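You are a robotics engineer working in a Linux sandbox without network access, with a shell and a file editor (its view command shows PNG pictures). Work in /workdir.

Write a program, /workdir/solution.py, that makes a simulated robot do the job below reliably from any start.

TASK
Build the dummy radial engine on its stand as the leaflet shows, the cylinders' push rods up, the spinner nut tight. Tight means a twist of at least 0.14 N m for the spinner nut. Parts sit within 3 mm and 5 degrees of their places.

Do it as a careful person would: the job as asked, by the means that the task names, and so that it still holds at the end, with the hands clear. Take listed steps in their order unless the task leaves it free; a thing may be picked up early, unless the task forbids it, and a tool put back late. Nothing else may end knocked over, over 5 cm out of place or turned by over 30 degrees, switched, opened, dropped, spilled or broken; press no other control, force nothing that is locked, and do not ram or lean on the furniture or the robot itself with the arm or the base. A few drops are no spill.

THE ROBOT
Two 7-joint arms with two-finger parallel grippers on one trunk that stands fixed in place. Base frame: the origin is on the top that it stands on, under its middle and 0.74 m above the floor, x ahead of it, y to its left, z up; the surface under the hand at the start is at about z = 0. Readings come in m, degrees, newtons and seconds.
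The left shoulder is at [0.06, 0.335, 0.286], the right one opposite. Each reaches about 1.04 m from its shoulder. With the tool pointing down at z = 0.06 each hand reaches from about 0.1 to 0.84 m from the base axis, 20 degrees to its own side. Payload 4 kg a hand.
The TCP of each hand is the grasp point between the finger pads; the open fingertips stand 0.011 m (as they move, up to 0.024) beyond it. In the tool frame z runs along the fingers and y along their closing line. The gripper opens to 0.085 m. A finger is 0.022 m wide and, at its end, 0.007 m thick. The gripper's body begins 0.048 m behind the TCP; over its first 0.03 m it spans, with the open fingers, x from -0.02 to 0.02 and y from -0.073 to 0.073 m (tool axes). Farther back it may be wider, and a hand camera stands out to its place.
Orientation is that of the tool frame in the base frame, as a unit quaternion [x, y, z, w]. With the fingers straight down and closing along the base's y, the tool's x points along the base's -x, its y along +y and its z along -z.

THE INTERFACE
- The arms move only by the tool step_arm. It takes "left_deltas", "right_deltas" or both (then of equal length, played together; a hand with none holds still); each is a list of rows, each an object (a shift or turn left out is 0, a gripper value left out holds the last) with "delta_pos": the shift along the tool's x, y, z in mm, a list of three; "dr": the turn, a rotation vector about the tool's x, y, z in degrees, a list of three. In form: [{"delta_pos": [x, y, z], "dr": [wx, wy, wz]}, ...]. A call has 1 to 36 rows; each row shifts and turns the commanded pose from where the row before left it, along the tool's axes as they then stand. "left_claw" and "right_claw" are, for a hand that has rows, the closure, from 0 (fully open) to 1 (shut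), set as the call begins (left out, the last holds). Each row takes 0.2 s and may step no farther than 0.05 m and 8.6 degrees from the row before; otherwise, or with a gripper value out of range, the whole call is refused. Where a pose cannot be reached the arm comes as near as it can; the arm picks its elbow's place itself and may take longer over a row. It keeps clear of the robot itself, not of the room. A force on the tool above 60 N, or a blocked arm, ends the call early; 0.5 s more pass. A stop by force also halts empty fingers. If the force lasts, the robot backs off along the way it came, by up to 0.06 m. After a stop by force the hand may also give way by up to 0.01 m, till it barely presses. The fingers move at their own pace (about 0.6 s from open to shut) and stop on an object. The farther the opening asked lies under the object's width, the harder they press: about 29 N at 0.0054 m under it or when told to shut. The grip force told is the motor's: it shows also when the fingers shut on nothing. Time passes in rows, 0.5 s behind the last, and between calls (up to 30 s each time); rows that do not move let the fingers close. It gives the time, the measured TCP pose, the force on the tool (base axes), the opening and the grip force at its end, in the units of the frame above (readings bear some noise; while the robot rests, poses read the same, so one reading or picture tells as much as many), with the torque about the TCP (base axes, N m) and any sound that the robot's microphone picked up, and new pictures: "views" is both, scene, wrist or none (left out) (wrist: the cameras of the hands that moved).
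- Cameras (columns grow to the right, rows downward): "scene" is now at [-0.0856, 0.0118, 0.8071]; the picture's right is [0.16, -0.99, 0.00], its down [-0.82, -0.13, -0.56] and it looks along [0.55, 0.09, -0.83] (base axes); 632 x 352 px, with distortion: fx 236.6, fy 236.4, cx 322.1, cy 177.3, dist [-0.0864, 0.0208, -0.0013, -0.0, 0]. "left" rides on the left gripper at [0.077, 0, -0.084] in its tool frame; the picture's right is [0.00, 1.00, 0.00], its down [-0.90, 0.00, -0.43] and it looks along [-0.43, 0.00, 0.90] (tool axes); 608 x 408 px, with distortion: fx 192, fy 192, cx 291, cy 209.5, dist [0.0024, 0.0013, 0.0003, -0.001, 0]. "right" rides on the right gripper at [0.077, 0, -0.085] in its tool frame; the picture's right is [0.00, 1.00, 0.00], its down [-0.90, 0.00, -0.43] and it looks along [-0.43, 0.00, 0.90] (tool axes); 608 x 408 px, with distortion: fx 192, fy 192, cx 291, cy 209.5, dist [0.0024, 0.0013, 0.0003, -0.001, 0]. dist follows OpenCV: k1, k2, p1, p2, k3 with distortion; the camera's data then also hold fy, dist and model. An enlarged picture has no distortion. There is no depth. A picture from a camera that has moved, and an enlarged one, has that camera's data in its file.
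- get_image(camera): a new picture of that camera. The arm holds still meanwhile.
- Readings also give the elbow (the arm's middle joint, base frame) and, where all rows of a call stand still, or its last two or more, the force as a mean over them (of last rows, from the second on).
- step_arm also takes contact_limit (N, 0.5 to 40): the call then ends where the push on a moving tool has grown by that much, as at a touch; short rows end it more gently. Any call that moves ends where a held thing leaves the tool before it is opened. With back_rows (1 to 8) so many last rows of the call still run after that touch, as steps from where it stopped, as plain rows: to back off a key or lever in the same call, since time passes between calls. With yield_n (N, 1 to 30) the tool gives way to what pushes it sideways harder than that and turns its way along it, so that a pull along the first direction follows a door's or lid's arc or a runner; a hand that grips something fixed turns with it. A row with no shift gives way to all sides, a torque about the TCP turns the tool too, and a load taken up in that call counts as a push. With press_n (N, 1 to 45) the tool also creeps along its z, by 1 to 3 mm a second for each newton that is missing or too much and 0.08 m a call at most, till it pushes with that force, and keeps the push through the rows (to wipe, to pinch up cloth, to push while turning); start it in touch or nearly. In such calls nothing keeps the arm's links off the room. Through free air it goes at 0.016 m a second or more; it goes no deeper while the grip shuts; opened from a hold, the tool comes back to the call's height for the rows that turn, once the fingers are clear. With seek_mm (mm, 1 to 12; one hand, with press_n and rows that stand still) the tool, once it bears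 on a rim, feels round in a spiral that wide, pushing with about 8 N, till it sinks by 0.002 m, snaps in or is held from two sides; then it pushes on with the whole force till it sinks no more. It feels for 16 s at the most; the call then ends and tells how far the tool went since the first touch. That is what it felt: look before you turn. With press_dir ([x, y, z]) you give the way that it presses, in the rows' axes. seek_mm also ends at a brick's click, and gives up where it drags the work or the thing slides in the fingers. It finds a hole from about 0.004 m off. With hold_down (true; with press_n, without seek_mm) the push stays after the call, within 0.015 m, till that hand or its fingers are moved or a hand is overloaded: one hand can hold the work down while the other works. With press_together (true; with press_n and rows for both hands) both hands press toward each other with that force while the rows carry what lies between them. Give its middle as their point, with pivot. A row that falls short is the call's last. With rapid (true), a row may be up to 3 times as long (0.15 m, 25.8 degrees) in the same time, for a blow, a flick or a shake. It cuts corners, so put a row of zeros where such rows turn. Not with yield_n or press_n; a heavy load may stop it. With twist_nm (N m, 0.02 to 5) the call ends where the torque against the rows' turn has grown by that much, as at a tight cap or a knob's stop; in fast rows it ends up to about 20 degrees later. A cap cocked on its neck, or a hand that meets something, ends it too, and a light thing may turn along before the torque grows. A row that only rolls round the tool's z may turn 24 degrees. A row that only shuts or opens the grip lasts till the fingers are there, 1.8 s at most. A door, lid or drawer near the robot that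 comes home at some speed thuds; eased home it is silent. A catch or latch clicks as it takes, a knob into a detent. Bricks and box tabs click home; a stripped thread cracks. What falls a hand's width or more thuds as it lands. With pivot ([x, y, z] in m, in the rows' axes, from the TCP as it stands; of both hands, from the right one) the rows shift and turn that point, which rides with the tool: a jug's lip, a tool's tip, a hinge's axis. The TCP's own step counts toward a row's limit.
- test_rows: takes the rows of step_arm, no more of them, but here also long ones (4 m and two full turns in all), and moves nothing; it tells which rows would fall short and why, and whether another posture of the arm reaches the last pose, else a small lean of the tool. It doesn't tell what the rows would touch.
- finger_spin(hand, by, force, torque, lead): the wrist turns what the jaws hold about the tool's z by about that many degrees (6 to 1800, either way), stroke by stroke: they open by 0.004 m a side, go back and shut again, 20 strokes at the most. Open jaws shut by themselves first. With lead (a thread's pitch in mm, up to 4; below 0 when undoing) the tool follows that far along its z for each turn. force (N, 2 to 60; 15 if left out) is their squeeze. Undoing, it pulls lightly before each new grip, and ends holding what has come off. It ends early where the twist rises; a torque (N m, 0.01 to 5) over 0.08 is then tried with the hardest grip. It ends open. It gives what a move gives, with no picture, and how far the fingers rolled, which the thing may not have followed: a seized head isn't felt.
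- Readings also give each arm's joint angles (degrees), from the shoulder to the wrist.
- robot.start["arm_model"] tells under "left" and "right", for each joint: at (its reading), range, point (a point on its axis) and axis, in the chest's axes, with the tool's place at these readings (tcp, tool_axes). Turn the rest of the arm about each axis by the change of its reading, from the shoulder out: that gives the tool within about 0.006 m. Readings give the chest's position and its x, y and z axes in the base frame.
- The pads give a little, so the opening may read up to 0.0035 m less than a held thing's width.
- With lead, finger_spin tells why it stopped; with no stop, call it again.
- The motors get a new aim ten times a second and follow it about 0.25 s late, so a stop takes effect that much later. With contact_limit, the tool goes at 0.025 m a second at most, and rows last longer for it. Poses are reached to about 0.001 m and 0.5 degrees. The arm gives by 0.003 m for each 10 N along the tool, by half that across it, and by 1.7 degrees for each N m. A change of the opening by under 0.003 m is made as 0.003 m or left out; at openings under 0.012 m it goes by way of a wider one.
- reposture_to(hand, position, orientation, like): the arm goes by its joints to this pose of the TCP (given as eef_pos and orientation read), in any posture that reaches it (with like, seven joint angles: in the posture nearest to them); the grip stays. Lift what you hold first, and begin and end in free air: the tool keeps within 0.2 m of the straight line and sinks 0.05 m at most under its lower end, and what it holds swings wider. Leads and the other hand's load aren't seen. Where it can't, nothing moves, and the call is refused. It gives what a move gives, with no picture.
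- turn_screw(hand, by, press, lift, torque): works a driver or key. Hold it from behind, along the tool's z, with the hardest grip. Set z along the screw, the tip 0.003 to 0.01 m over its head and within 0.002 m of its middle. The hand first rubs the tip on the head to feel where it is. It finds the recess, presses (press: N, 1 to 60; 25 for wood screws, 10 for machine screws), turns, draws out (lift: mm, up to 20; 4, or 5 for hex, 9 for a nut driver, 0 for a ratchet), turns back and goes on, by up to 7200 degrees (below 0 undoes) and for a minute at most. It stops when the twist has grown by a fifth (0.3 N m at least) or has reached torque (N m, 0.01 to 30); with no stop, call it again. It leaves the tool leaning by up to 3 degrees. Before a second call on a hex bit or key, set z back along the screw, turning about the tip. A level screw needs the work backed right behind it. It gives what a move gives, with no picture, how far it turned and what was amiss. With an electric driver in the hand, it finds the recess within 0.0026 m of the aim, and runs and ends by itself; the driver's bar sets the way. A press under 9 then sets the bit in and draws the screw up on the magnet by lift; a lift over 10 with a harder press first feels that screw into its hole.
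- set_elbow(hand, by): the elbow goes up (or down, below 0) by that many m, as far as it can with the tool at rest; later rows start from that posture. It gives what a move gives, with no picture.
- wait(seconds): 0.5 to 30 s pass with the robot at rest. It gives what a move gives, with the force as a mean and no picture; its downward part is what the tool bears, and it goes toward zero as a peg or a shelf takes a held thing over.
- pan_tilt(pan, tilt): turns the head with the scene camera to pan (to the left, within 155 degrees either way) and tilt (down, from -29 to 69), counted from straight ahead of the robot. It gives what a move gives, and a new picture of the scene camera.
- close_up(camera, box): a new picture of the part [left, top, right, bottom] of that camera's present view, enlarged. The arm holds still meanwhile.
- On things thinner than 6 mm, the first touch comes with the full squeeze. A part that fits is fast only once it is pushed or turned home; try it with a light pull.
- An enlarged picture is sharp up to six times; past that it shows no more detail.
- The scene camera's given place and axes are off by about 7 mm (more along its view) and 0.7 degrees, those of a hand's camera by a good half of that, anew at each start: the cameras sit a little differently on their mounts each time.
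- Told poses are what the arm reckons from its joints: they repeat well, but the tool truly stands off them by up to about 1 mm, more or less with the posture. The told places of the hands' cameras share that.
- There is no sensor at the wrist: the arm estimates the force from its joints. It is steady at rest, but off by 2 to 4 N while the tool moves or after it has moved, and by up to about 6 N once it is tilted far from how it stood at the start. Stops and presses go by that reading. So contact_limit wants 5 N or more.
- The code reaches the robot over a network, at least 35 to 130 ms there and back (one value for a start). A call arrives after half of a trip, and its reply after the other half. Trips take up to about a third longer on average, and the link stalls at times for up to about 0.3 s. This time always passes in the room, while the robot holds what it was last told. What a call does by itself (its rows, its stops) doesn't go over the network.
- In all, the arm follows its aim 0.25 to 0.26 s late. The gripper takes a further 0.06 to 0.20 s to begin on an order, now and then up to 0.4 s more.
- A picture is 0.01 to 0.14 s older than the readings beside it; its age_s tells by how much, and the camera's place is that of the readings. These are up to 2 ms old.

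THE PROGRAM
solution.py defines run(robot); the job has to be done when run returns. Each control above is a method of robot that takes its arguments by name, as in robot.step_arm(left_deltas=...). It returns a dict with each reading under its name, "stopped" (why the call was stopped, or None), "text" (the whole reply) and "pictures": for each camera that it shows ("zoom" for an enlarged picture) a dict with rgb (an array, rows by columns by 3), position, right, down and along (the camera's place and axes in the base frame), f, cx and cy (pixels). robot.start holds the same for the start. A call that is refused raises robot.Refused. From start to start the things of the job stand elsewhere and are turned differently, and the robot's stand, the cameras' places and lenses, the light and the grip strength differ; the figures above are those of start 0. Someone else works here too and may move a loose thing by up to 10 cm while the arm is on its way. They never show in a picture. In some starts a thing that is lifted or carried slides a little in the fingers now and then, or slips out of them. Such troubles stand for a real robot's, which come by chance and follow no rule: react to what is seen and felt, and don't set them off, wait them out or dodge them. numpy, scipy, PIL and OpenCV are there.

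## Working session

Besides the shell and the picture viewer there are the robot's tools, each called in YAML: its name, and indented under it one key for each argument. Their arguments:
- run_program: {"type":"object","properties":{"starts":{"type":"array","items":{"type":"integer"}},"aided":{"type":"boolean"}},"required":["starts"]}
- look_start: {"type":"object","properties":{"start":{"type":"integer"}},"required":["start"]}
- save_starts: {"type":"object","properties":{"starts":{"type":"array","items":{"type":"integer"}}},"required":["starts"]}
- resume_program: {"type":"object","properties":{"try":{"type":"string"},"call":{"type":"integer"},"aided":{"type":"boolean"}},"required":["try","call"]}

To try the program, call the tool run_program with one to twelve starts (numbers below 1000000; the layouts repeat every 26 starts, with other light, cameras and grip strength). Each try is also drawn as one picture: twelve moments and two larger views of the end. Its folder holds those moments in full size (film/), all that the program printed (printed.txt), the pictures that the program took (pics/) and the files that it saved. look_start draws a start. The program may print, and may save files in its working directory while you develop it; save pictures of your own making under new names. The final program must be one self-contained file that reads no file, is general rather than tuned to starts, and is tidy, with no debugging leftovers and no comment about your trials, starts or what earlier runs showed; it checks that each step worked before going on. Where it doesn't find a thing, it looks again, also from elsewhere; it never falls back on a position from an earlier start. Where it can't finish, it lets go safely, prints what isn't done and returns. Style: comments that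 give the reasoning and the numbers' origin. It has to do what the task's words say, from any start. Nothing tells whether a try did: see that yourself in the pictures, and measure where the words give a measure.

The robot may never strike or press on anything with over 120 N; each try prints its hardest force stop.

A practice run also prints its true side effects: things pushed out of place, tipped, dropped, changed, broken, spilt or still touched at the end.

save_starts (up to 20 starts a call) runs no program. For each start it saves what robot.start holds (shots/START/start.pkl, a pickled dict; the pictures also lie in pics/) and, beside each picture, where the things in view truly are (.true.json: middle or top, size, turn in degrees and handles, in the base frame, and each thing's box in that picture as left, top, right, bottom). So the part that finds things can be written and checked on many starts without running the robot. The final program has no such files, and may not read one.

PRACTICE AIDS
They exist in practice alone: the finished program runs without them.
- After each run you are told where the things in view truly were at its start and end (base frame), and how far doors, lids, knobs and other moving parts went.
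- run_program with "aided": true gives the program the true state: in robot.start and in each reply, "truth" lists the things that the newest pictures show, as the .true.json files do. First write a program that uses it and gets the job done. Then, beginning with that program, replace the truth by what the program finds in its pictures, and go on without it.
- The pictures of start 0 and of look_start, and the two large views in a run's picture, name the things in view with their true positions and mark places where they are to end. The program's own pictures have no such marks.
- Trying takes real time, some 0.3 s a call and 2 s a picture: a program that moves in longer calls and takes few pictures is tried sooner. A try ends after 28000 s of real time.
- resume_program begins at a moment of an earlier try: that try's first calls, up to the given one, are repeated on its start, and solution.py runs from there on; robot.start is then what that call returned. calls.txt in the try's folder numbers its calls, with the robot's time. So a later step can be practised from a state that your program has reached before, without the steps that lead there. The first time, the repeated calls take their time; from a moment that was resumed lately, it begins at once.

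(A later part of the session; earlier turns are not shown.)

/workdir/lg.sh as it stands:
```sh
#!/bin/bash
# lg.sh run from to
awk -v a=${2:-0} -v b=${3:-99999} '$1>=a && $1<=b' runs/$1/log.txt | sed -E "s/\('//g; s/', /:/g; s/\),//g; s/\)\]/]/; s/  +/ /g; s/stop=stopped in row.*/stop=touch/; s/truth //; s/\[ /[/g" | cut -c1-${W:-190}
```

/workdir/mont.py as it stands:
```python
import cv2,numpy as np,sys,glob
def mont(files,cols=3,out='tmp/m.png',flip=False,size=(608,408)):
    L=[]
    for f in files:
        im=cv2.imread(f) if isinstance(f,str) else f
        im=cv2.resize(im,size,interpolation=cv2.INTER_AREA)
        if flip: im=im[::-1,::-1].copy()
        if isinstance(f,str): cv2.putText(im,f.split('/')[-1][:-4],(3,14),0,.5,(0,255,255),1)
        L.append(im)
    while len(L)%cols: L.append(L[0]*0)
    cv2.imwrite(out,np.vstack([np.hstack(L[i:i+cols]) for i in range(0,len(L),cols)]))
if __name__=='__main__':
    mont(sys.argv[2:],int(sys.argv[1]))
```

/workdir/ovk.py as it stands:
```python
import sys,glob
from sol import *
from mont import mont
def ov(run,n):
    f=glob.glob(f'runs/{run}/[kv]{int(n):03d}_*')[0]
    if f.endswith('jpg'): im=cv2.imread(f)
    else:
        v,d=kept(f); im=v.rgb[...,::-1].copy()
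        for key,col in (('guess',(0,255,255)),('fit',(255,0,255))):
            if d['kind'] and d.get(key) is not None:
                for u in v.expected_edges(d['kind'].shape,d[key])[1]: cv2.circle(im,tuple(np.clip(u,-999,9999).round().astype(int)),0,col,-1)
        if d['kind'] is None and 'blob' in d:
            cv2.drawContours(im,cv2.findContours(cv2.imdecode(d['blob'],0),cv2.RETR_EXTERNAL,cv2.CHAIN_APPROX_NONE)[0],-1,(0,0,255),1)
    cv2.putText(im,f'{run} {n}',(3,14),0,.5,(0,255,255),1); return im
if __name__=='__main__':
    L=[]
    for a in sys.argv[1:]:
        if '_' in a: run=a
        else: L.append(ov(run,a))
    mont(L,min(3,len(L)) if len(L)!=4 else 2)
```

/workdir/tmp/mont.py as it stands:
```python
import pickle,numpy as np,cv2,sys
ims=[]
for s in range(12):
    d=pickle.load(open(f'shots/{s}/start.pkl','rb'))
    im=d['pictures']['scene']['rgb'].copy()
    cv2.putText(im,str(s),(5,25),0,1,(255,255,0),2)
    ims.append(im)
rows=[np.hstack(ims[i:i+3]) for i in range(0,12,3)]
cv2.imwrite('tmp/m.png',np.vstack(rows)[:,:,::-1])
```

run_program:
  starts: [9,10,11,13,14,16,20,21,22,23,24,25]
  aided: true

```text
start 9: the program ran to its end; ended at 988 s after 450 calls; force stops 0; side effects: none; picture: runs/033_start9/film.png
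truly, at the start (base frame, m): finned cylinder middle [0.571, 0.159, 0.015], turned -112.0 degrees; finned cylinder middle [0.674, 0.265, 0.015], turned 118.0 degrees; finned cylinder middle [0.681, 0.035, 0.015], turned -159.0 degrees; finned cylinder middle [0.7, 0.177, 0.015], turned -144.0 degrees; finned cylinder middle [0.578, 0.339, 0.015], turned 157.0 degrees; finned cylinder middle [0.501, 0.105, 0.015], turned -114.0 degrees; finned cylinder middle [0.408, 0.173, 0.015], turned -97.0 degrees; crankcase cover middle [0.071, 0.142, 0.015], turned -175.0 degrees; ignition ring middle [-0.049, 0.321, 0.005], turned 49.0 degrees; drive hub middle [0.217, 0.056, 0.006], turned -124.0 degrees; wooden propeller middle [0.236, 0.295, 0.006], turned 159.0 degrees; propeller washer middle [0.075, 0.249, 0.016], turned -180.0 degrees; spinner nut middle [0.152, 0.138, 0.013], turned -9.0 degrees; leaflet middle [0.37, -0.126, 0.133], turned -177.0 degrees
truly, at the end (base frame, m): finned cylinder middle [0.357, 0.17, 0.059], turned 13.0 degrees; finned cylinder middle [0.274, 0.209, 0.059], turned 116.0 degrees; finned cylinder middle [0.254, 0.12, 0.059], turned -141.0 degrees; finned cylinder middle [0.3, 0.098, 0.059], turned -90.0 degrees; finned cylinder middle [0.243, 0.17, 0.059], turned 167.0 degrees; finned cylinder middle [0.325, 0.209, 0.059], turned 64.0 degrees; finned cylinder middle [0.345, 0.12, 0.059], turned -39.0 degrees; crankcase cover middle [0.3, 0.157, 0.083], turned -176.0 degrees; ignition ring middle [0.3, 0.157, 0.087], turned 78.0 degrees; drive hub middle [0.3, 0.157, 0.104], turned -127.0 degrees; wooden propeller middle [0.3, 0.157, 0.116], turned -179.0 degrees; propeller washer middle [0.3, 0.157, 0.124], turned -179.0 degrees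; spinner nut middle [0.3, 0.157, 0.143], turned 115.0 degrees
The engine is built and its nut is tight.

start 10: the program ran to its end; ended at 858 s after 423 calls; force stops 0; side effects: none; picture: runs/033_start10/film.png
truly, at the start (base frame, m): finned cylinder middle [0.63, 0.158, 0.015], turned 10.0 degrees; finned cylinder middle [0.758, 0.019, 0.015], turned -14.0 degrees; finned cylinder middle [0.763, 0.174, 0.015], turned 60.0 degrees; finned cylinder middle [0.805, 0.284, 0.015], turned 9.0 degrees; finned cylinder middle [0.551, 0.3, 0.015], turned -20.0 degrees; finned cylinder middle [0.551, 0.198, 0.015], turned -108.0 degrees; finned cylinder middle [0.522, 0.087, 0.015], turned -70.0 degrees; crankcase cover middle [0.14, 0.156, 0.015], turned 76.0 degrees; ignition ring middle [0.016, 0.169, 0.005], turned 77.0 degrees; drive hub middle [0.477, 0.325, 0.006], turned -57.0 degrees; wooden propeller middle [0.331, 0.305, 0.006], turned -17.0 degrees; propeller washer middle [0.158, 0.275, 0.016], turned -154.0 degrees; spinner nut middle [0.291, 0.052, 0.013], turned 60.0 degrees; leaflet middle [0.477, -0.123, 0.133], turned -171.0 degrees; washer peg middle [0.158, 0.275, 0.011], turned -154.0 degrees
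truly, at the end (base frame, m): finned cylinder middle [0.457, 0.17, 0.059], turned 13.0 degrees; finned cylinder middle [0.343, 0.17, 0.059], turned 167.0 degrees; finned cylinder middle [0.425, 0.209, 0.059], turned 64.0 degrees; finned cylinder middle [0.375, 0.209, 0.059], turned 115.0 degrees; finned cylinder middle [0.446, 0.12, 0.059], turned -39.0 degrees; finned cylinder middle [0.4, 0.098, 0.059], turned -91.0 degrees; finned cylinder middle [0.354, 0.121, 0.059], turned -142.0 degrees; crankcase cover middle [0.4, 0.157, 0.083], turned 81.0 degrees; ignition ring middle [0.4, 0.157, 0.087], turned 84.0 degrees; drive hub middle [0.4, 0.157, 0.104], turned -68.0 degrees; wooden propeller middle [0.4, 0.157, 0.116], turned 1.0 degrees; propeller washer middle [0.4, 0.157, 0.124], turned -143.0 degrees; spinner nut middle [0.4, 0.157, 0.143], turned 73.0 degrees
Setback: the fingers missed the cylinder.
The engine is built and its nut is tight.

start 11: the program ran to its end; ended at 734 s after 416 calls; force stops 0; side effects: none; picture: runs/033_start11/film.png
truly, at the start (base frame, m): finned cylinder middle [0.45, 0.328, 0.015], turned -22.0 degrees; finned cylinder middle [0.603, 0.202, 0.015], turned -168.0 degrees; finned cylinder middle [0.596, 0.294, 0.015], turned -111.0 degrees; finned cylinder middle [0.575, 0.385, 0.015], turned -106.0 degrees; finned cylinder middle [0.697, 0.289, 0.015], turned 104.0 degrees; finned cylinder middle [0.808, 0.129, 0.015], turned -54.0 degrees; finned cylinder middle [0.594, 0.127, 0.015], turned 61.0 degrees; crankcase cover middle [0.214, 0.182, 0.015], turned 103.0 degrees; ignition ring middle [0.28, 0.281, 0.005], turned 22.0 degrees; drive hub middle [0.217, 0.104, 0.006], turned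 180.0 degrees; wooden propeller middle [0.348, 0.304, 0.006], turned 87.0 degrees; propeller washer middle [0.165, 0.352, 0.016], turned 166.0 degrees; spinner nut middle [0.443, 0.393, 0.013], turned -152.0 degrees; leaflet middle [0.48, -0.088, 0.133], turned -166.0 degrees
truly, at the end (base frame, m): finned cylinder middle [0.496, 0.171, 0.059], turned -38.0 degrees; finned cylinder middle [0.393, 0.22, 0.059], turned 167.0 degrees; finned cylinder middle [0.45, 0.149, 0.059], turned -90.0 degrees; finned cylinder middle [0.404, 0.17, 0.059], turned -141.0 degrees; finned cylinder middle [0.425, 0.26, 0.059], turned 116.0 degrees; finned cylinder middle [0.507, 0.22, 0.059], turned 13.0 degrees; finned cylinder middle [0.475, 0.26, 0.059], turned 64.0 degrees; crankcase cover middle [0.45, 0.207, 0.083], turned 103.0 degrees; ignition ring middle [0.449, 0.207, 0.087], turned 21.0 degrees; drive hub middle [0.45, 0.207, 0.104], turned -179.0 degrees; wooden propeller middle [0.45, 0.207, 0.116], turned -1.0 degrees; propeller washer middle [0.45, 0.207, 0.124], turned 106.0 degrees; spinner nut middle [0.059, -0.029, 0.013], turned 173.0 degrees
Setback: the fingers missed the cylinder.
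Setback: the spinner nut slipped out.
Not finished: no spinner nut can be found and reached. Still to be fitted: spinner nut.

start 13: the program ran to its end; ended at 953 s after 455 calls; force stops 0; side effects: none; picture: runs/033_start13/film.png
truly, at the start (base frame, m): finned cylinder middle [0.39, -0.32, 0.015], turned -7.0 degrees; finned cylinder middle [0.193, -0.113, 0.015], turned -163.0 degrees; finned cylinder middle [0.158, -0.362, 0.015], turned -120.0 degrees; finned cylinder middle [0.042, -0.185, 0.015], turned -73.0 degrees; finned cylinder middle [0.338, -0.394, 0.015], turned -170.0 degrees; finned cylinder middle [0.323, -0.223, 0.015], turned 77.0 degrees; finned cylinder middle [0.124, -0.245, 0.015], turned -116.0 degrees; crankcase cover middle [0.658, -0.162, 0.015], turned -149.0 degrees; ignition ring middle [0.898, -0.38, 0.005], turned -106.0 degrees; drive hub middle [0.246, -0.282, 0.006], turned 110.0 degrees; wooden propeller middle [0.644, -0.393, 0.006], turned -2.0 degrees; propeller washer middle [0.615, -0.322, 0.016], turned -10.0 degrees; spinner nut middle [0.796, -0.121, 0.013], turned 153.0 degrees; leaflet middle [0.533, 0.075, 0.133], turned -18.0 degrees; washer peg middle [0.615, -0.322, 0.011], turned -10.0 degrees
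truly, at the end (base frame, m): finned cylinder middle [0.507, -0.22, 0.059], turned -13.0 degrees; finned cylinder middle [0.393, -0.22, 0.059], turned -167.0 degrees; finned cylinder middle [0.495, -0.171, 0.059], turned 38.0 degrees; finned cylinder middle [0.475, -0.26, 0.059], turned -64.0 degrees; finned cylinder middle [0.404, -0.171, 0.059], turned 142.0 degrees; finned cylinder middle [0.45, -0.149, 0.059], turned 90.0 degrees; finned cylinder middle [0.425, -0.26, 0.059], turned -115.0 degrees; crankcase cover middle [0.45, -0.207, 0.083], turned -148.0 degrees; ignition ring middle [0.449, -0.207, 0.087], turned -115.0 degrees; drive hub middle [0.45, -0.207, 0.104], turned 111.0 degrees; wooden propeller middle [0.45, -0.207, 0.116], turned 1.0 degrees; propeller washer middle [0.45, -0.207, 0.124], turned -11.0 degrees; spinner nut middle [0.45, -0.207, 0.143], turned -12.0 degrees
The engine is built and its nut is tight.

start 14: the program ran to its end; ended at 881 s after 451 calls; force stops 0; side effects: none; picture: runs/033_start14/film.png
truly, at the start (base frame, m): finned cylinder middle [0.665, 0.181, 0.015], turned 166.0 degrees; finned cylinder middle [0.681, 0.358, 0.015], turned 24.0 degrees; finned cylinder middle [0.548, 0.221, 0.015], turned 133.0 degrees; finned cylinder middle [0.48, 0.306, 0.015], turned 81.0 degrees; finned cylinder middle [0.573, 0.115, 0.015], turned -122.0 degrees; finned cylinder middle [0.716, -0.078, 0.015], turned 130.0 degrees; finned cylinder middle [0.793, 0.287, 0.015], turned 101.0 degrees; crankcase cover middle [0.043, 0.179, 0.015], turned -172.0 degrees; ignition ring middle [0.19, 0.216, 0.005], turned 103.0 degrees; drive hub middle [0.547, 0.32, 0.006], turned 126.0 degrees;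 wooden propeller middle [0.332, 0.333, 0.006], turned -12.0 degrees; propeller washer middle [0.151, 0.138, 0.016], turned 159.0 degrees; spinner nut middle [0.289, 0.156, 0.013], turned -66.0 degrees; leaflet middle [0.389, -0.122, 0.133], turned 174.0 degrees
truly, at the end (base frame, m): finned cylinder middle [0.343, 0.17, 0.059], turned 167.0 degrees; finned cylinder middle [0.445, 0.12, 0.059], turned -39.0 degrees; finned cylinder middle [0.375, 0.21, 0.059], turned 115.0 degrees; finned cylinder middle [0.426, 0.209, 0.059], turned 64.0 degrees; finned cylinder middle [0.354, 0.121, 0.059], turned -142.0 degrees; finned cylinder middle [0.4, 0.099, 0.059], turned -90.0 degrees; finned cylinder middle [0.457, 0.17, 0.059], turned 12.0 degrees; crankcase cover middle [0.4, 0.157, 0.083], turned -172.0 degrees; ignition ring middle [0.4, 0.156, 0.087], turned 103.0 degrees; drive hub middle [0.4, 0.157, 0.104], turned 127.0 degrees; wooden propeller middle [0.4, 0.157, 0.116], turned 0.0 degrees; spinner nut middle [0.4, 0.157, 0.143], turned 104.0 degrees
Setback: the fingers missed the spinner nut.
The engine is built and its nut is tight.

start 16: the program ran to its end; ended at 844 s after 407 calls; force stops 0; side effects: none; picture: runs/033_start16/film.png
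truly, at the start (base frame, m): finned cylinder middle [0.686, 0.154, 0.015], turned 74.0 degrees; finned cylinder middle [0.573, 0.264, 0.015], turned -14.0 degrees; finned cylinder middle [0.521, 0.057, 0.015], turned 21.0 degrees; finned cylinder middle [0.76, 0.115, 0.015], turned -76.0 degrees; finned cylinder middle [0.609, 0.06, 0.015], turned 167.0 degrees; finned cylinder middle [0.915, 0.3, 0.015], turned 26.0 degrees; finned cylinder middle [0.757, 0.234, 0.015], turned 83.0 degrees; crankcase cover middle [0.218, 0.082, 0.015], turned 159.0 degrees; ignition ring middle [0.329, 0.048, 0.005], turned 32.0 degrees; drive hub middle [0.056, 0.235, 0.006], turned 139.0 degrees; wooden propeller middle [0.495, 0.334, 0.006], turned -12.0 degrees; propeller washer middle [0.207, 0.318, 0.016], turned 176.0 degrees; spinner nut middle [0.3, 0.182, 0.013], turned -88.0 degrees; leaflet middle [0.525, -0.128, 0.133], turned 175.0 degrees; washer peg middle [0.207, 0.318, 0.011], turned 176.0 degrees
truly, at the end (base frame, m): finned cylinder middle [0.475, 0.21, 0.059], turned 65.0 degrees; finned cylinder middle [0.496, 0.12, 0.059], turned -39.0 degrees; finned cylinder middle [0.507, 0.17, 0.059], turned 13.0 degrees; finned cylinder middle [0.45, 0.099, 0.059], turned -90.0 degrees; finned cylinder middle [0.393, 0.171, 0.059], turned 167.0 degrees; finned cylinder middle [0.404, 0.121, 0.059], turned -141.0 degrees; finned cylinder middle [0.425, 0.21, 0.059], turned 116.0 degrees; crankcase cover middle [0.45, 0.157, 0.083], turned 160.0 degrees; ignition ring middle [0.45, 0.157, 0.087], turned 32.0 degrees; drive hub middle [0.45, 0.157, 0.104], turned 138.0 degrees; wooden propeller middle [0.45, 0.157, 0.116], turned 1.0 degrees; propeller washer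 middle [0.45, 0.157, 0.124], turned -178.0 degrees; spinner nut middle [0.45, 0.157, 0.143], turned 140.0 degrees
The engine is built and its nut is tight.

start 20: the program ran to its end; ended at 983 s after 459 calls; force stops 0; side effects: none; picture: runs/033_start20/film.png
truly, at the start (base frame, m): finned cylinder middle [0.21, -0.041, 0.015], turned 153.0 degrees; finned cylinder middle [-0.026, -0.197, 0.015], turned -94.0 degrees; finned cylinder middle [0.255, -0.174, 0.015], turned 91.0 degrees; finned cylinder middle [0.103, -0.166, 0.015], turned -178.0 degrees; finned cylinder middle [0.255, -0.318, 0.015], turned 158.0 degrees; finned cylinder middle [0.367, -0.297, 0.015], turned -30.0 degrees; finned cylinder middle [0.179, -0.247, 0.015], turned 112.0 degrees; crankcase cover middle [0.584, -0.101, 0.015], turned -8.0 degrees; ignition ring middle [0.785, -0.232, 0.005], turned -127.0 degrees; drive hub middle [0.586, -0.176, 0.006], turned 65.0 degrees; wooden propeller middle [0.438, -0.365, 0.006], turned 0.0 degrees; propeller washer middle [0.678, -0.261, 0.016], turned -25.0 degrees; spinner nut middle [0.713, -0.085, 0.013], turned -46.0 degrees; leaflet middle [0.499, 0.109, 0.133], turned -14.0 degrees; washer peg middle [0.678, -0.261, 0.011], turned -25.0 degrees
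truly, at the end (base frame, m): finned cylinder middle [0.446, -0.12, 0.059], turned 39.0 degrees; finned cylinder middle [0.343, -0.17, 0.059], turned -167.0 degrees; finned cylinder middle [0.399, -0.098, 0.059], turned 91.0 degrees; finned cylinder middle [0.375, -0.21, 0.059], turned -115.0 degrees; finned cylinder middle [0.354, -0.121, 0.059], turned 142.0 degrees; finned cylinder middle [0.456, -0.17, 0.059], turned -13.0 degrees; finned cylinder middle [0.425, -0.209, 0.059], turned -64.0 degrees; crankcase cover middle [0.4, -0.157, 0.083], turned -8.0 degrees; ignition ring middle [0.401, -0.156, 0.087], turned -127.0 degrees; drive hub middle [0.4, -0.157, 0.104], turned 65.0 degrees; wooden propeller middle [0.4, -0.157, 0.116], turned 1.0 degrees; propeller washer middle [0.4, -0.157, 0.124], turned -24.0 degrees; spinner nut middle [0.4, -0.157, 0.143], turned -13.0 degrees
The engine is built and its nut is tight.

start 21: the program ran to its end; ended at 951 s after 478 calls; force stops 0; side effects: none; picture: runs/033_start21/film.png
truly, at the start (base frame, m): finned cylinder middle [0.64, 0.302, 0.015], turned 53.0 degrees; finned cylinder middle [0.733, 0.102, 0.015], turned 171.0 degrees; finned cylinder middle [0.743, 0.38, 0.015], turned -34.0 degrees; finned cylinder middle [0.849, 0.397, 0.015], turned -114.0 degrees; finned cylinder middle [0.752, 0.279, 0.015], turned -113.0 degrees; finned cylinder middle [0.647, 0.207, 0.015], turned 1.0 degrees; finned cylinder middle [0.563, 0.294, 0.015], turned -139.0 degrees; crankcase cover middle [0.221, 0.18, 0.015], turned 162.0 degrees; ignition ring middle [0.321, 0.372, 0.005], turned -19.0 degrees; drive hub middle [0.112, 0.264, 0.006], turned 74.0 degrees; wooden propeller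 middle [0.479, 0.396, 0.006], turned 156.0 degrees; propeller washer middle [0.172, 0.313, 0.016], turned 171.0 degrees; spinner nut middle [0.19, 0.41, 0.013], turned 90.0 degrees; leaflet middle [0.56, -0.07, 0.133], turned -171.0 degrees
truly, at the end (base frame, m): finned cylinder middle [0.476, 0.26, 0.059], turned 64.0 degrees; finned cylinder middle [0.393, 0.22, 0.059], turned 167.0 degrees; finned cylinder middle [0.496, 0.171, 0.059], turned -39.0 degrees; finned cylinder middle [0.425, 0.26, 0.059], turned 115.0 degrees; finned cylinder middle [0.45, 0.149, 0.059], turned -90.0 degrees; finned cylinder middle [0.507, 0.22, 0.059], turned 13.0 degrees; finned cylinder middle [0.404, 0.171, 0.059], turned -141.0 degrees; crankcase cover middle [0.45, 0.207, 0.083], turned -120.0 degrees; ignition ring middle [0.45, 0.207, 0.087], turned -19.0 degrees; drive hub middle [0.45, 0.207, 0.104], turned 73.0 degrees; wooden propeller middle [0.45, 0.207, 0.116], turned -179.0 degrees; propeller washer middle [0.45, 0.207, 0.124], turned 173.0 degrees; spinner nut middle [0.45, 0.207, 0.143], turned 33.0 degrees
Setback: the fingers missed the cover.
Setback: the cover slipped out.
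Setback: the cover slipped out.
The engine is built and its nut is tight.

start 22: the program ran to its end; ended at 443 s after 254 calls; force stops 0; side effects: none; picture: runs/033_start22/film.png
truly, at the start (base frame, m): finned cylinder middle [0.462, 0.363, 0.015], turned -49.0 degrees; finned cylinder middle [0.516, 0.277, 0.015], turned 17.0 degrees; finned cylinder middle [0.763, 0.204, 0.015], turned 145.0 degrees; finned cylinder middle [0.552, 0.086, 0.015], turned -109.0 degrees; finned cylinder middle [0.621, 0.162, 0.015], turned -129.0 degrees; finned cylinder middle [0.458, 0.05, 0.015], turned 12.0 degrees; finned cylinder middle [0.633, 0.066, 0.015], turned 128.0 degrees; crankcase cover middle [0.13, 0.108, 0.015], turned 173.0 degrees; ignition ring middle [0.104, 0.237, 0.005], turned -8.0 degrees; drive hub middle [0.222, 0.14, 0.006], turned 70.0 degrees; wooden propeller middle [0.232, 0.34, 0.006], turned -13.0 degrees; propeller washer middle [0.19, 0.227, 0.016], turned 147.0 degrees; spinner nut middle [0.275, 0.078, 0.013], turned 40.0 degrees; leaflet middle [0.49, -0.093, 0.133], turned -178.0 degrees; washer peg middle [0.19, 0.227, 0.011], turned 147.0 degrees
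truly, at the end (base frame, m): finned cylinder middle [0.445, 0.12, 0.059], turned -39.0 degrees; finned cylinder middle [0.457, 0.17, 0.059], turned 13.0 degrees; finned cylinder middle [0.343, 0.17, 0.059], turned 167.0 degrees; finned cylinder middle [0.4, 0.098, 0.059], turned -90.0 degrees; finned cylinder middle [0.355, 0.121, 0.059], turned -142.0 degrees; finned cylinder middle [0.458, 0.05, 0.015], turned 12.0 degrees; finned cylinder middle [0.374, 0.21, 0.059], turned 116.0 degrees; crankcase cover middle [0.13, 0.108, 0.015], turned 173.0 degrees; ignition ring middle [0.104, 0.237, 0.005], turned -8.0 degrees; drive hub middle [0.222, 0.14, 0.006], turned 70.0 degrees; wooden propeller middle [0.232, 0.34, 0.006], turned -13.0 degrees; propeller washer middle [0.19, 0.227, 0.016], turned 147.0 degrees; spinner nut middle [0.275, 0.078, 0.013], turned 40.0 degrees
Setback: the fingers missed the cylinder.
Not finished: no cylinder can be found and reached. Still to be fitted: cylinder, cover, ignition ring, drive hub, propeller, washer, spinner nut.

start 23: the program ran to its end; ended at 904 s after 432 calls; force stops 0; side effects: none; picture: runs/033_start23/film.png
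truly, at the start (base frame, m): finned cylinder middle [0.677, -0.006, 0.015], turned -113.0 degrees; finned cylinder middle [0.7, 0.079, 0.015], turned -175.0 degrees; finned cylinder middle [0.663, 0.2, 0.015], turned 31.0 degrees; finned cylinder middle [0.755, 0.182, 0.015], turned -36.0 degrees; finned cylinder middle [0.724, 0.342, 0.015], turned -50.0 degrees; finned cylinder middle [0.611, 0.091, 0.015], turned 150.0 degrees; finned cylinder middle [0.522, 0.209, 0.015], turned 109.0 degrees; crankcase cover middle [0.215, 0.071, 0.015], turned -170.0 degrees; ignition ring middle [-0.054, 0.3, 0.005], turned -49.0 degrees; drive hub middle [0.407, 0.047, 0.006], turned 95.0 degrees; wooden propeller middle [0.434, 0.331, 0.006], turned 169.0 degrees; propeller washer middle [0.253, 0.285, 0.016], turned 153.0 degrees; spinner nut middle [0.269, 0.158, 0.013], turned 108.0 degrees; leaflet middle [0.378, -0.13, 0.133], turned 178.0 degrees; washer peg middle [0.253, 0.285, 0.011], turned 153.0 degrees
truly, at the end (base frame, m): finned cylinder middle [0.445, 0.121, 0.059], turned -38.0 degrees; finned cylinder middle [0.354, 0.121, 0.059], turned -141.0 degrees; finned cylinder middle [0.425, 0.209, 0.059], turned 65.0 degrees; finned cylinder middle [0.457, 0.17, 0.059], turned 14.0 degrees; finned cylinder middle [0.4, 0.099, 0.059], turned -90.0 degrees; finned cylinder middle [0.343, 0.17, 0.059], turned 167.0 degrees; finned cylinder middle [0.375, 0.209, 0.059], turned 116.0 degrees; crankcase cover middle [0.4, 0.157, 0.083], turned -172.0 degrees; ignition ring middle [0.4, 0.157, 0.087], turned -48.0 degrees; drive hub middle [0.4, 0.157, 0.104], turned 96.0 degrees; wooden propeller middle [0.4, 0.157, 0.116], turned -179.0 degrees; propeller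 washer middle [0.4, 0.157, 0.124], turned 149.0 degrees; spinner nut middle [0.4, 0.157, 0.143], turned 86.0 degrees
The engine is built and its nut is tight.

start 24: the program ran to its end; ended at 447 s after 269 calls; force stops 0; side effects: none; picture: runs/033_start24/film.png
truly, at the start (base frame, m): finned cylinder middle [0.698, 0.254, 0.015], turned 92.0 degrees; finned cylinder middle [0.836, 0.273, 0.015], turned 122.0 degrees; finned cylinder middle [0.509, 0.044, 0.015], turned -155.0 degrees; finned cylinder middle [0.602, 0.218, 0.015], turned 75.0 degrees; finned cylinder middle [0.488, 0.251, 0.015], turned 145.0 degrees; finned cylinder middle [0.683, 0.122, 0.015], turned 50.0 degrees; finned cylinder middle [0.779, 0.124, 0.015], turned 177.0 degrees; crankcase cover middle [0.088, 0.161, 0.015], turned -62.0 degrees; ignition ring middle [-0.004, 0.241, 0.005], turned -179.0 degrees; drive hub middle [0.27, 0.259, 0.006], turned -62.0 degrees; wooden propeller middle [0.481, 0.352, 0.006], turned 6.0 degrees; propeller washer middle [0.232, 0.144, 0.016], turned -145.0 degrees; spinner nut middle [0.285, 0.365, 0.013], turned 93.0 degrees; leaflet middle [0.371, -0.136, 0.133], turned 175.0 degrees; washer peg middle [0.232, 0.144, 0.011], turned -145.0 degrees
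truly, at the end (base frame, m): finned cylinder middle [0.343, 0.17, 0.059], turned 167.0 degrees; finned cylinder middle [0.457, 0.17, 0.059], turned 12.0 degrees; finned cylinder middle [0.354, 0.121, 0.059], turned -142.0 degrees; finned cylinder middle [0.375, 0.21, 0.059], turned 115.0 degrees; finned cylinder middle [0.445, 0.12, 0.059], turned -39.0 degrees; finned cylinder middle [0.426, 0.209, 0.059], turned 64.0 degrees; finned cylinder middle [0.4, 0.098, 0.059], turned -90.0 degrees; crankcase cover middle [0.4, 0.157, 0.083], turned -60.0 degrees; ignition ring middle [0.398, 0.157, 0.087], turned 179.0 degrees; drive hub middle [0.27, 0.259, 0.006], turned -62.0 degrees; wooden propeller middle [0.481, 0.352, 0.006], turned 6.0 degrees; propeller washer middle [0.232, 0.144, 0.016], turned -145.0 degrees; spinner nut middle [0.285, 0.365, 0.013], turned 93.0 degrees
Setback: the fingers missed the cylinder.
Not finished: the ignition ring is not home. Still to be fitted: ignition ring, drive hub, propeller, washer, spinner nut.

start 25: the program ran to its end; ended at 894 s after 449 calls; force stops 0; side effects: none; picture: runs/033_start25/film.png
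truly, at the start (base frame, m): finned cylinder middle [0.671, 0.39, 0.015], turned 34.0 degrees; finned cylinder middle [0.833, 0.377, 0.015], turned -17.0 degrees; finned cylinder middle [0.527, 0.37, 0.015], turned -48.0 degrees; finned cylinder middle [0.622, 0.147, 0.015], turned -31.0 degrees; finned cylinder middle [0.324, 0.243, 0.015], turned 152.0 degrees; finned cylinder middle [0.705, 0.209, 0.015], turned 174.0 degrees; finned cylinder middle [0.89, 0.158, 0.015], turned -120.0 degrees; crankcase cover middle [0.32, 0.14, 0.015], turned 164.0 degrees; ignition ring middle [0.112, 0.222, 0.005], turned -128.0 degrees; drive hub middle [0.513, 0.103, 0.006], turned -4.0 degrees; wooden propeller middle [0.367, 0.33, 0.006], turned 166.0 degrees; propeller washer middle [0.226, 0.19, 0.016], turned -174.0 degrees; spinner nut middle [0.211, 0.366, 0.013], turned -151.0 degrees; leaflet middle [0.395, -0.067, 0.133], turned 169.0 degrees; washer peg middle [0.226, 0.19, 0.011], turned -174.0 degrees
truly, at the end (base frame, m): finned cylinder middle [0.475, 0.259, 0.059], turned 64.0 degrees; finned cylinder middle [0.45, 0.148, 0.059], turned -90.0 degrees; finned cylinder middle [0.496, 0.171, 0.059], turned -39.0 degrees; finned cylinder middle [0.507, 0.22, 0.059], turned 13.0 degrees; finned cylinder middle [0.393, 0.22, 0.059], turned 167.0 degrees; finned cylinder middle [0.405, 0.171, 0.059], turned -142.0 degrees; finned cylinder middle [0.425, 0.26, 0.059], turned 115.0 degrees; crankcase cover middle [0.45, 0.207, 0.083], turned 164.0 degrees; ignition ring middle [0.449, 0.207, 0.087], turned -128.0 degrees; drive hub middle [0.45, 0.207, 0.104], turned 18.0 degrees; wooden propeller middle [0.45, 0.207, 0.116], turned -180.0 degrees; propeller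 washer middle [0.45, 0.207, 0.124], turned -176.0 degrees; spinner nut middle [0.45, 0.207, 0.143], turned -76.0 degrees
Setback: the propeller sits askew in the fingers.
Setback: the propeller slipped out.
Setback: the spinner nut slipped out.
The engine is built and its nut is tight.
```

```bash
cd /workdir; grep FITTED runs/0[123]*/log.txt | grep -v "tilt [0-3]$" | cut -c1-200; echo; W=170 ./lg.sh 033_start24 420 450; echo;  W=170 ./lg.sh 033_start11 540 640 | grep -v -E "survey|found [0-9]* None" | head -40
```

```text
runs/019_start2/log.txt:681 FITTED 126 propeller 0.34 [[-0.1  -0.37  0.09] [-0.01  0.06  0.48]] truth wooden p d=[84.2 73.4 72.5] yaw -124.0 tilt 22
runs/019_start4/log.txt:633 FITTED 109 propeller 0.31 [[-0.62  0.03 -0.17] [-0.13  0.09 -0.05]] truth wooden p d=[134.2  22.1  78.5] yaw -176.0 tilt 161
runs/020_start5/log.txt:578 FITTED 91 propeller 0.53 [[ 0.11 -0.01  0.16] [ 0.01 -0.11  0.59]] truth wooden p d=[ 0.7  0.8 -0.5] yaw 159.0 tilt 180
runs/020_start56/log.txt:670 FITTED 88 propeller 0.65 [[-0.18  0.33  0.11] [0.11 0.01 0.26]] truth wooden p d=[-0.8 -0.3 -0.5] yaw 1.0 tilt 180

423 held 65 ignition ring 1.44 [[0.34 0.36 -0.75] [-0. -0.03 -0. ]] w=44.4 ignition d=[0.2 0.8 0.7] yaw 180.0 tilt 3
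427 caught 18.0
432 ! step_arm stopped in row 3 (left hand): it sank and bears again, or is held from two sides; the commanded pose is now the measured one None [(array([0.396, 0.153, 0.
433 depth [[-1.16 1.01 1. ] [0.63 -1.03 -0.17]] [0.3 0.3 1.4] True
436 FITTED 66 ignition ring 0.43 [[-0.3 0.2 0.17] [0.02 0.08 0.11]] ignition d=[2.1 -0.2 -0.5] yaw 179.0 tilt 0
437 FITTED 67 ignition ring 0.44 [[-0.42 0.03 -0.15] [0.01 0.01 -0.06]] ignition d=[2.1 -0.2 -0.5] yaw 179.0 tilt 0
437 PRINT Not finished: the ignition ring is not home. Still to be fitted: ignition ring, drive hub, propeller, washer, spinner nut.

544 held 87 washer 1.68 [[0.46 0.02 0.16] [0. 0.02 0. ]] w=23.9 propelle d=[0.1 -0.7 -0.4] yaw 106.0 tilt 1
546 depth [[0.04 0.41 5.63] [0.16 0.08 -0.08]] [1. 0.3 -1.6] True
548 FITTED 88 washer 0.88 [[0.41 0.41 -0.03] [0.03 -0.07 0. ]] propelle d=[-0.7 0.1 -0.5] yaw 106.0 tilt 0
549 PLAN spinner nut right [0.442 0.393 0.013] span 26 leans [-30. 60.] open 42 cost 188 fetch 
626 calibrated right [0.95, 0.98, 0.89, 0.95, 0.96, 0.97, 0.81, 0.79, 0.75, 0.82, 0.78, 0.79] [0.93 -0.09 0. ] [77.08 -0.1 -85.56] [[-0.49 -0.82 3.52] [-0.13 -0.41 0.07]]
640 found 90 spinner nut yaw -153 up 0.00 m 2.38 [0.442 0.393 0.013] [spi:3.43 spi:3.1 spi:2.79] spinner d=[-1.1 -0.3 -0. ] yaw -152.0 tilt 90
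640 glide margin [0.021]
```

View /workdir/runs/033_start22/film.png

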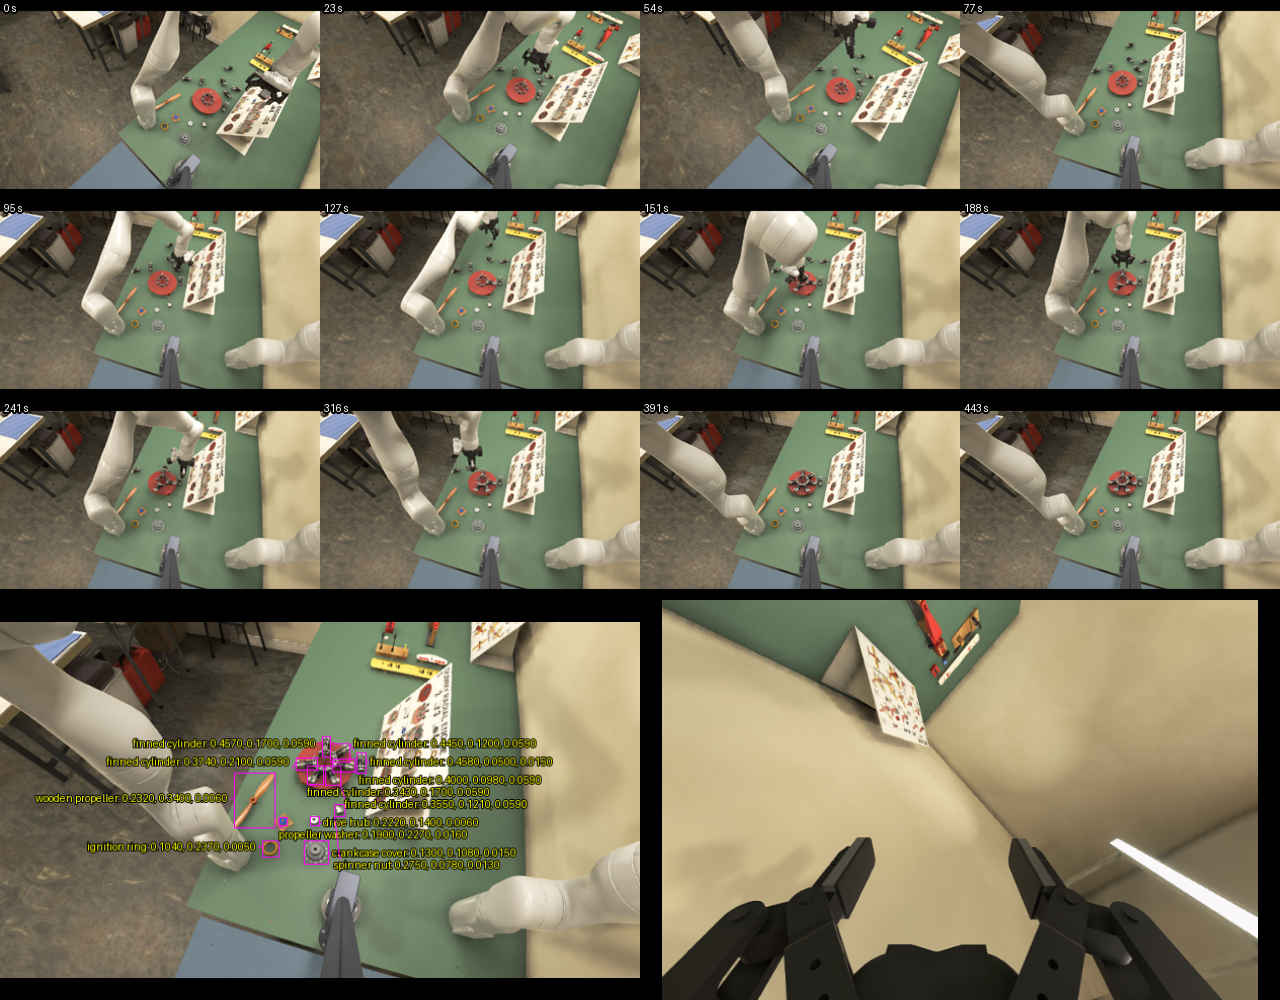

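```bash
cd /workdir && grep -E "\[ ?0.45[6-9] +0.0[45]|PLAN|PRINT|leaflet" runs/033_start22/log.txt | sed 's/\[(.*)\]//' | cut -c1-170; W=170 ./lg.sh 033_start11 640 740 | grep -v -E "survey|found [0-9]* None" | head -20; ls runs/033_start22/s*.pkl
```

```text
4 leaflet 1.3
53 leaflet 1.58 [[-12.99  17.41   0.  ] [ 0.  0. -4.]]
53 found 2 cylinder yaw 12 up 1.00 m 2.11 [0.458 0.049 0.015]  truth finned c d=[ 0.  -0.8  0.4] yaw 12.0 tilt 0
82 PLAN cylinder left [0.551 0.087 0.015] span 26 leans [-0.] open 42 cost 13  
109 PLAN cylinder left [0.458 0.049 0.015] span 63 leans [0.] open 79 cost 99 fetch 
121 found 30 cylinder yaw 12 up 1.00 m 2.20 [0.458 0.049 0.015]  truth finned c d=[ 0.4 -0.6  0.4] yaw 12.0 tilt 0
121 PLAN cylinder left [0.762 0.204 0.015] span 26 leans [-0.] open 42 cost 13  
152 PLAN cylinder left [0.458 0.049 0.015] span 63 leans [0.] open 79 cost 96 fetch 
159 found 36 cylinder yaw 12 up 1.00 m 2.22 [0.458 0.05  0.015]  truth finned c d=[ 0.2 -0.4  0.4] yaw 12.0 tilt 0
159 PLAN cylinder left [0.515 0.277 0.015] span 26 leans [0.] open 42 cost 15  
189 PLAN cylinder left [0.458 0.05  0.015] span 63 leans [-0.] open 79 cost 98 fetch 
196 found 42 cylinder yaw 12 up 1.00 m 2.20 [0.458 0.05  0.015]  truth finned c d=[ 0.4 -0.4  0.4] yaw 12.0 tilt 0
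196 PLAN cylinder left [0.621 0.162 0.015] span 26 leans [0.] open 42 cost 16  
219 PRINT Setback: the fingers missed the cylinder.
226 PLAN cylinder left [0.458 0.05  0.015] span 63 leans [0.] open 79 cost 123 fetch 
242 found 48 cylinder yaw 12 up 1.00 m 2.18 [0.458 0.05  0.015]  truth finned c d=[ 0.3 -0.4  0.4] yaw 12.0 tilt 0
245 PLAN cylinder left [0.532 0.169 0.015] span 26 leans [15.] open 42 cost 35  
284 PLAN cylinder left [0.458 0.05  0.015] span 63 leans [-0.] open 79 cost 98 fetch 
300 found 56 cylinder yaw 12 up 1.00 m 2.18 [0.458 0.05  0.015]  truth finned c d=[ 0.2 -0.3  0.4] yaw 12.0 tilt 0
300 PLAN cylinder left [0.633 0.067 0.015] span 26 leans [0.] open 42 cost 16  
328 PLAN cylinder left [0.458 0.05  0.015] span 63 leans [0.] open 79 cost 95 fetch 
333 found 62 cylinder yaw 12 up 1.00 m 2.15 [0.458 0.05  0.015]  truth finned c d=[ 0.1 -0.2  0.4] yaw 12.0 tilt 0
333 PLAN cylinder left [0.461 0.363 0.015] span 26 leans [0.] open 42 cost 17  
370 PLAN cylinder left [0.458 0.05  0.015] span 63 leans [-0.] open 79 cost 100 fetch 
379 found 68 cylinder yaw 12 up 1.00 m 2.19 [0.458 0.049 0.015]  truth finned c d=[ 0.4 -0.6  0.4] yaw 12.0 tilt 0
385 found 70 None [ 0.968 -0.006  0.012] [] truth leaflet d=[ 478.3   87.5 -121. ] yaw -178.0 tilt 0
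430 PRINT Not finished: no cylinder can be found and reached. Still to be fitted: cylinder, cover, ignition ring, drive hub, propeller, washer, spinner nut.
640 found 90 spinner nut yaw -153 up 0.00 m 2.38 [0.442 0.393 0.013] [spi:3.43 spi:3.1 spi:2.79] spinner d=[-1.1 -0.3 -0. ] yaw -152.0 tilt 90
640 glide margin [0.021]
646 shut z=32.3 off=[[-0.55 0.67 -0.83] [-0.27 -0.01 -0.07]] F=[-2.5 0.8 1. ] w=24.7 stop=None
654 ! reposture_to stopped (right hand): the held thing left the tool; the commanded pose is now the measured one None [(array([0.267, 0.148, 0.159] array([0.16 , -0.092,
654 PRINT Setback: the spinner nut slipped out.
689 head 0.46 [-15.9 -14.4 0. ]
703 found 101 spinner nut yaw -105 up -0.00 m 1.74 [1.105 -0.02 0.013] [spi:2.64 spi:2.53 spi:1.95] finned c d=[608.8 -191.4 -46. ] yaw -38.0 tilt 0
727 PRINT Not finished: no spinner nut can be found and reached. Still to be fitted: spinner nut.
runs/033_start22/s046.pkl
runs/033_start22/s068.pkl
runs/033_start22/s093.pkl
runs/033_start22/s119.pkl
runs/033_start22/s131.pkl
runs/033_start22/s167.pkl
runs/033_start22/s193.pkl
runs/033_start22/s220.pkl
```

```bash
cd /workdir && ls runs/033_start11/film | head -20; python mont.py 2 runs/033_start24/v066_fitted.jpg $(ls runs/033_start11/film/* | tail -n 3 | head -n 1); for f in runs/028*/log.txt runs/033*/log.txt; do awk -v f=$f '/ PLAN /{p=$0} / shut /{t=$1; w=$(NF-1)} /left the tool|slipped out/{ if ($0 ~ /left the tool/) { match($0,/\[\(array\(\[[^]]*\]/); s=substr($0,RSTART+8,RLENGTH-8)} else {split(p,a," "); print substr(f,6,12), $1-t, "s", w, s, substr(p,9,75); s=""} }' $f; done
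```

```text
00_0s.png
01_42s.png
02_67s.png
03_108s.png
04_158s.png
05_199s.png
06_285s.png
07_332s.png
08_463s.png
09_648s.png
10_689s.png
11_734s.png
028_start4/l 3 s w=30.0 [0.114, 0.137, 0.123]  cover left [0.113 0.14  0.015] span 30 leans [15.] open 46 cost 19  
028_start45/ 3 s w=25.9 [ 0.326, -0.278,  0.034] cylinder left [ 0.354 -0.282  0.015] span 26 leans [30.] open 42 cost 126 f
028_start5/l 7 s w=24.0 [0.63 , 0.12 , 0.126] drive hub left [0.498 0.089 0.006] span 26 leans [-0.] open 42 cost 61 fetc
028_start54/ 1 s w=25.9 [0.746, 0.198, 0.031]  spinner nut left [0.754 0.199 0.013] span 26 leans [-30.  60.] open 42 cos
028_start54/ 8 s w=25.6 [0.66 , 0.18 , 0.128]  spinner nut left [0.585 0.15  0.013] span 26 leans [-0. -9.] open 42 cost 
028_start8/l 1 s w=24.8 [ 0.124, -0.211,  0.029]  spinner nut left [ 0.12  -0.21   0.016] span 26 leans [15.] open 42 cost 6
033_start11/ 8 s w=24.7 [0.267, 0.148, 0.159]  spinner nut right [0.442 0.393 0.013] span 26 leans [-30.  60.] open 42 co
033_start21/ 2 s w=29.7 [0.132, 0.168, 0.043]  cover left [0.129 0.17  0.015] span 30 leans [15.] open 46 cost 15  
033_start21/ 7 s w=29.0 [0.125, 0.168, 0.123]  cover left [0.124 0.172 0.015] span 30 leans [15.] open 46 cost 40  
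033_start25/ 18 s w=24.0 [0.449, 0.206, 0.266]  propeller left [0.366 0.33  0.006] span 24 leans [-0.] open 40 cost 14  dr
033_start25/ 4 s w=25.3 [0.63 , 0.224, 0.168]  spinner nut left [0.633 0.239 0.013] span 26 leans [-45.  54.] open 42 cos
```

View /workdir/tmp/m.png

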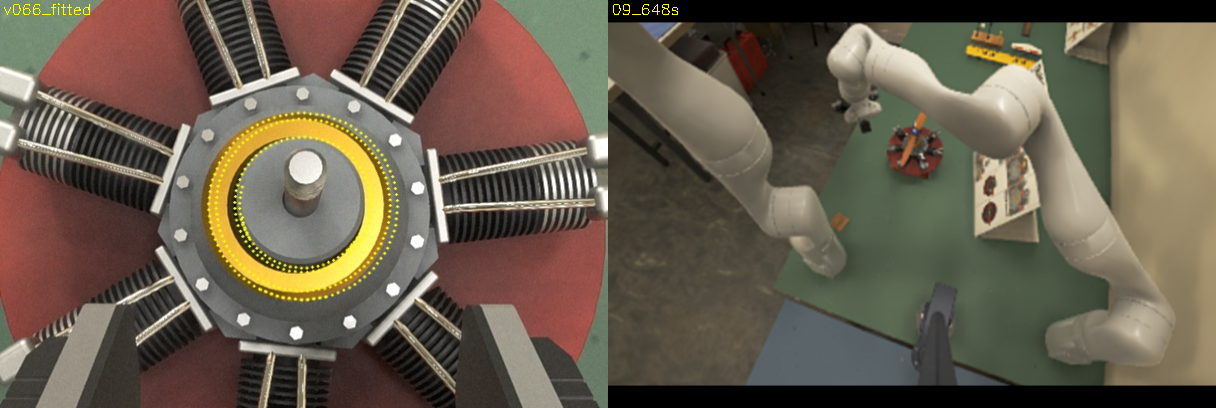

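```bash
cd /workdir && grep -A22 "PLAN propeller" runs/033_start25/log.txt | grep -v -E "survey|glide m" | sed 's/\[(.*)\]//' | cut -c1-190 | head -30; n=$(grep "held.*propeller" runs/033_start25/log.txt | head -1 | awk '{print $3}'); python ovk.py 033_start25 $((n-1)) $n
```

```text
442 PLAN propeller left [0.366 0.33  0.006] span 24 leans [-0.] open 40 cost 14  drawn
445 found 72 propeller yaw 166 up 1.00 m 2.56 [0.366 0.33  0.006]  truth wooden p d=[-0.7 -0.3 -0. ] yaw 166.0 tilt 0
451 shut z=26.0 off=[[-0.05  0.45  0.11] [ 0.23 -0.03 -0.25]] F=[-0.8  0.1  2.1] w=24.0 stop=None
459 held 73 propeller 0.82 [[-0.9   0.23 -0.53] [ 0.   -0.44 -0.36]] w=23.7 truth wooden p d=[-0.2 -0.6 -0.7] yaw 172.0 tilt 0
459 PRINT Setback: the propeller sits askew in the fingers.
469 ! reposture_to stopped (left hand): the held thing left the tool; the commanded pose is now the measured one None 
469 PRINT Setback: the propeller slipped out.
476 found 75 propeller yaw 102 up 1.00 m 2.25 [0.624 0.264 0.006]  truth wooden p d=[-1.  -0.9  0. ] yaw 102.0 tilt 0
476 PLAN propeller left [0.624 0.264 0.006] span 24 leans [0.] open 40 cost 13  
481 found 77 propeller yaw 102 up 1.00 m 2.58 [0.624 0.264 0.006]  truth wooden p d=[-0.8 -0.5  0. ] yaw 102.0 tilt 0
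487 shut z=25.7 off=[[ 0.37 -0.16  0.41] [-0.16 -0.02  0.06]] F=[-0.5  0.7  0.3] w=24.0 stop=None
495 held 78 propeller 1.27 [[-1.11  0.06  0.19] [ 0.01 -0.46  0.46]] w=24.0 truth wooden p d=[-0.7 -0.1 -0.7] yaw 180.0 tilt 0
498 caught 14.0
501 ! step_arm stopped in row 3 (left hand): it sank and bears again, or is held from two sides; the commanded pose is now the measured one None 
502 depth [[-0.19  0.3  -0.31] [ 0.12 -0.11  0.01]] [-1.6  1.2  6.4] True
505 square 9.263474514479017e-18 1.331944465637207 truth wooden p d=[-1.  -0.4 -6.5] yaw -180.0 tilt 0
505 FITTED 79 propeller 0.78 [[ 0.14  0.1  -0.12] [0.19 0.19 0.13]] truth wooden p d=[-1.  -0.4 -0.5] yaw -180.0 tilt 0
508 PLAN washer left [0.224 0.191 0.016] span 24 leans [15.] open 40 cost 27  
513 found 81 washer yaw 0 up 1.00 m 2.75 [0.225 0.19  0.016]  truth propelle d=[-0.7 -0.1  0. ] yaw -174.0 tilt 0
519 shut z=36.9 off=[[ 0.37  0.34 -0.18] [0.08 0.08 0.17]] F=[-0.1 -0.9  1.5] w=23.7 stop=None
526 held 82 washer 1.59 [[-0.79  0.21 -0.17] [-0.   -0.02 -0.  ]] w=23.7 truth propelle d=[-0.7 -0.4  0.1] yaw -174.0 tilt 3
529 depth [[0.07 0.04 4.23] [ 0.11 -0.05  0.06]] [ 0.6 -0.9  1.4] True
532 FITTED 83 washer 0.79 [[ 0.88 -0.17  0.32] [ 0.   -0.05  0.01]] truth propelle d=[-1.  -0.4 -0.5] yaw -176.0 tilt 0
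533 PLAN spinner nut left [0.21  0.365 0.013] span 26 leans [30. 21.] open 42 cost 223 fetch 
537 found 85 spinner nut yaw 31 up -0.00 m 2.31 [0.211 0.365 0.013]  truth spinner  d=[ 0.4 -0.7 -0. ] yaw -151.0 tilt 90
```

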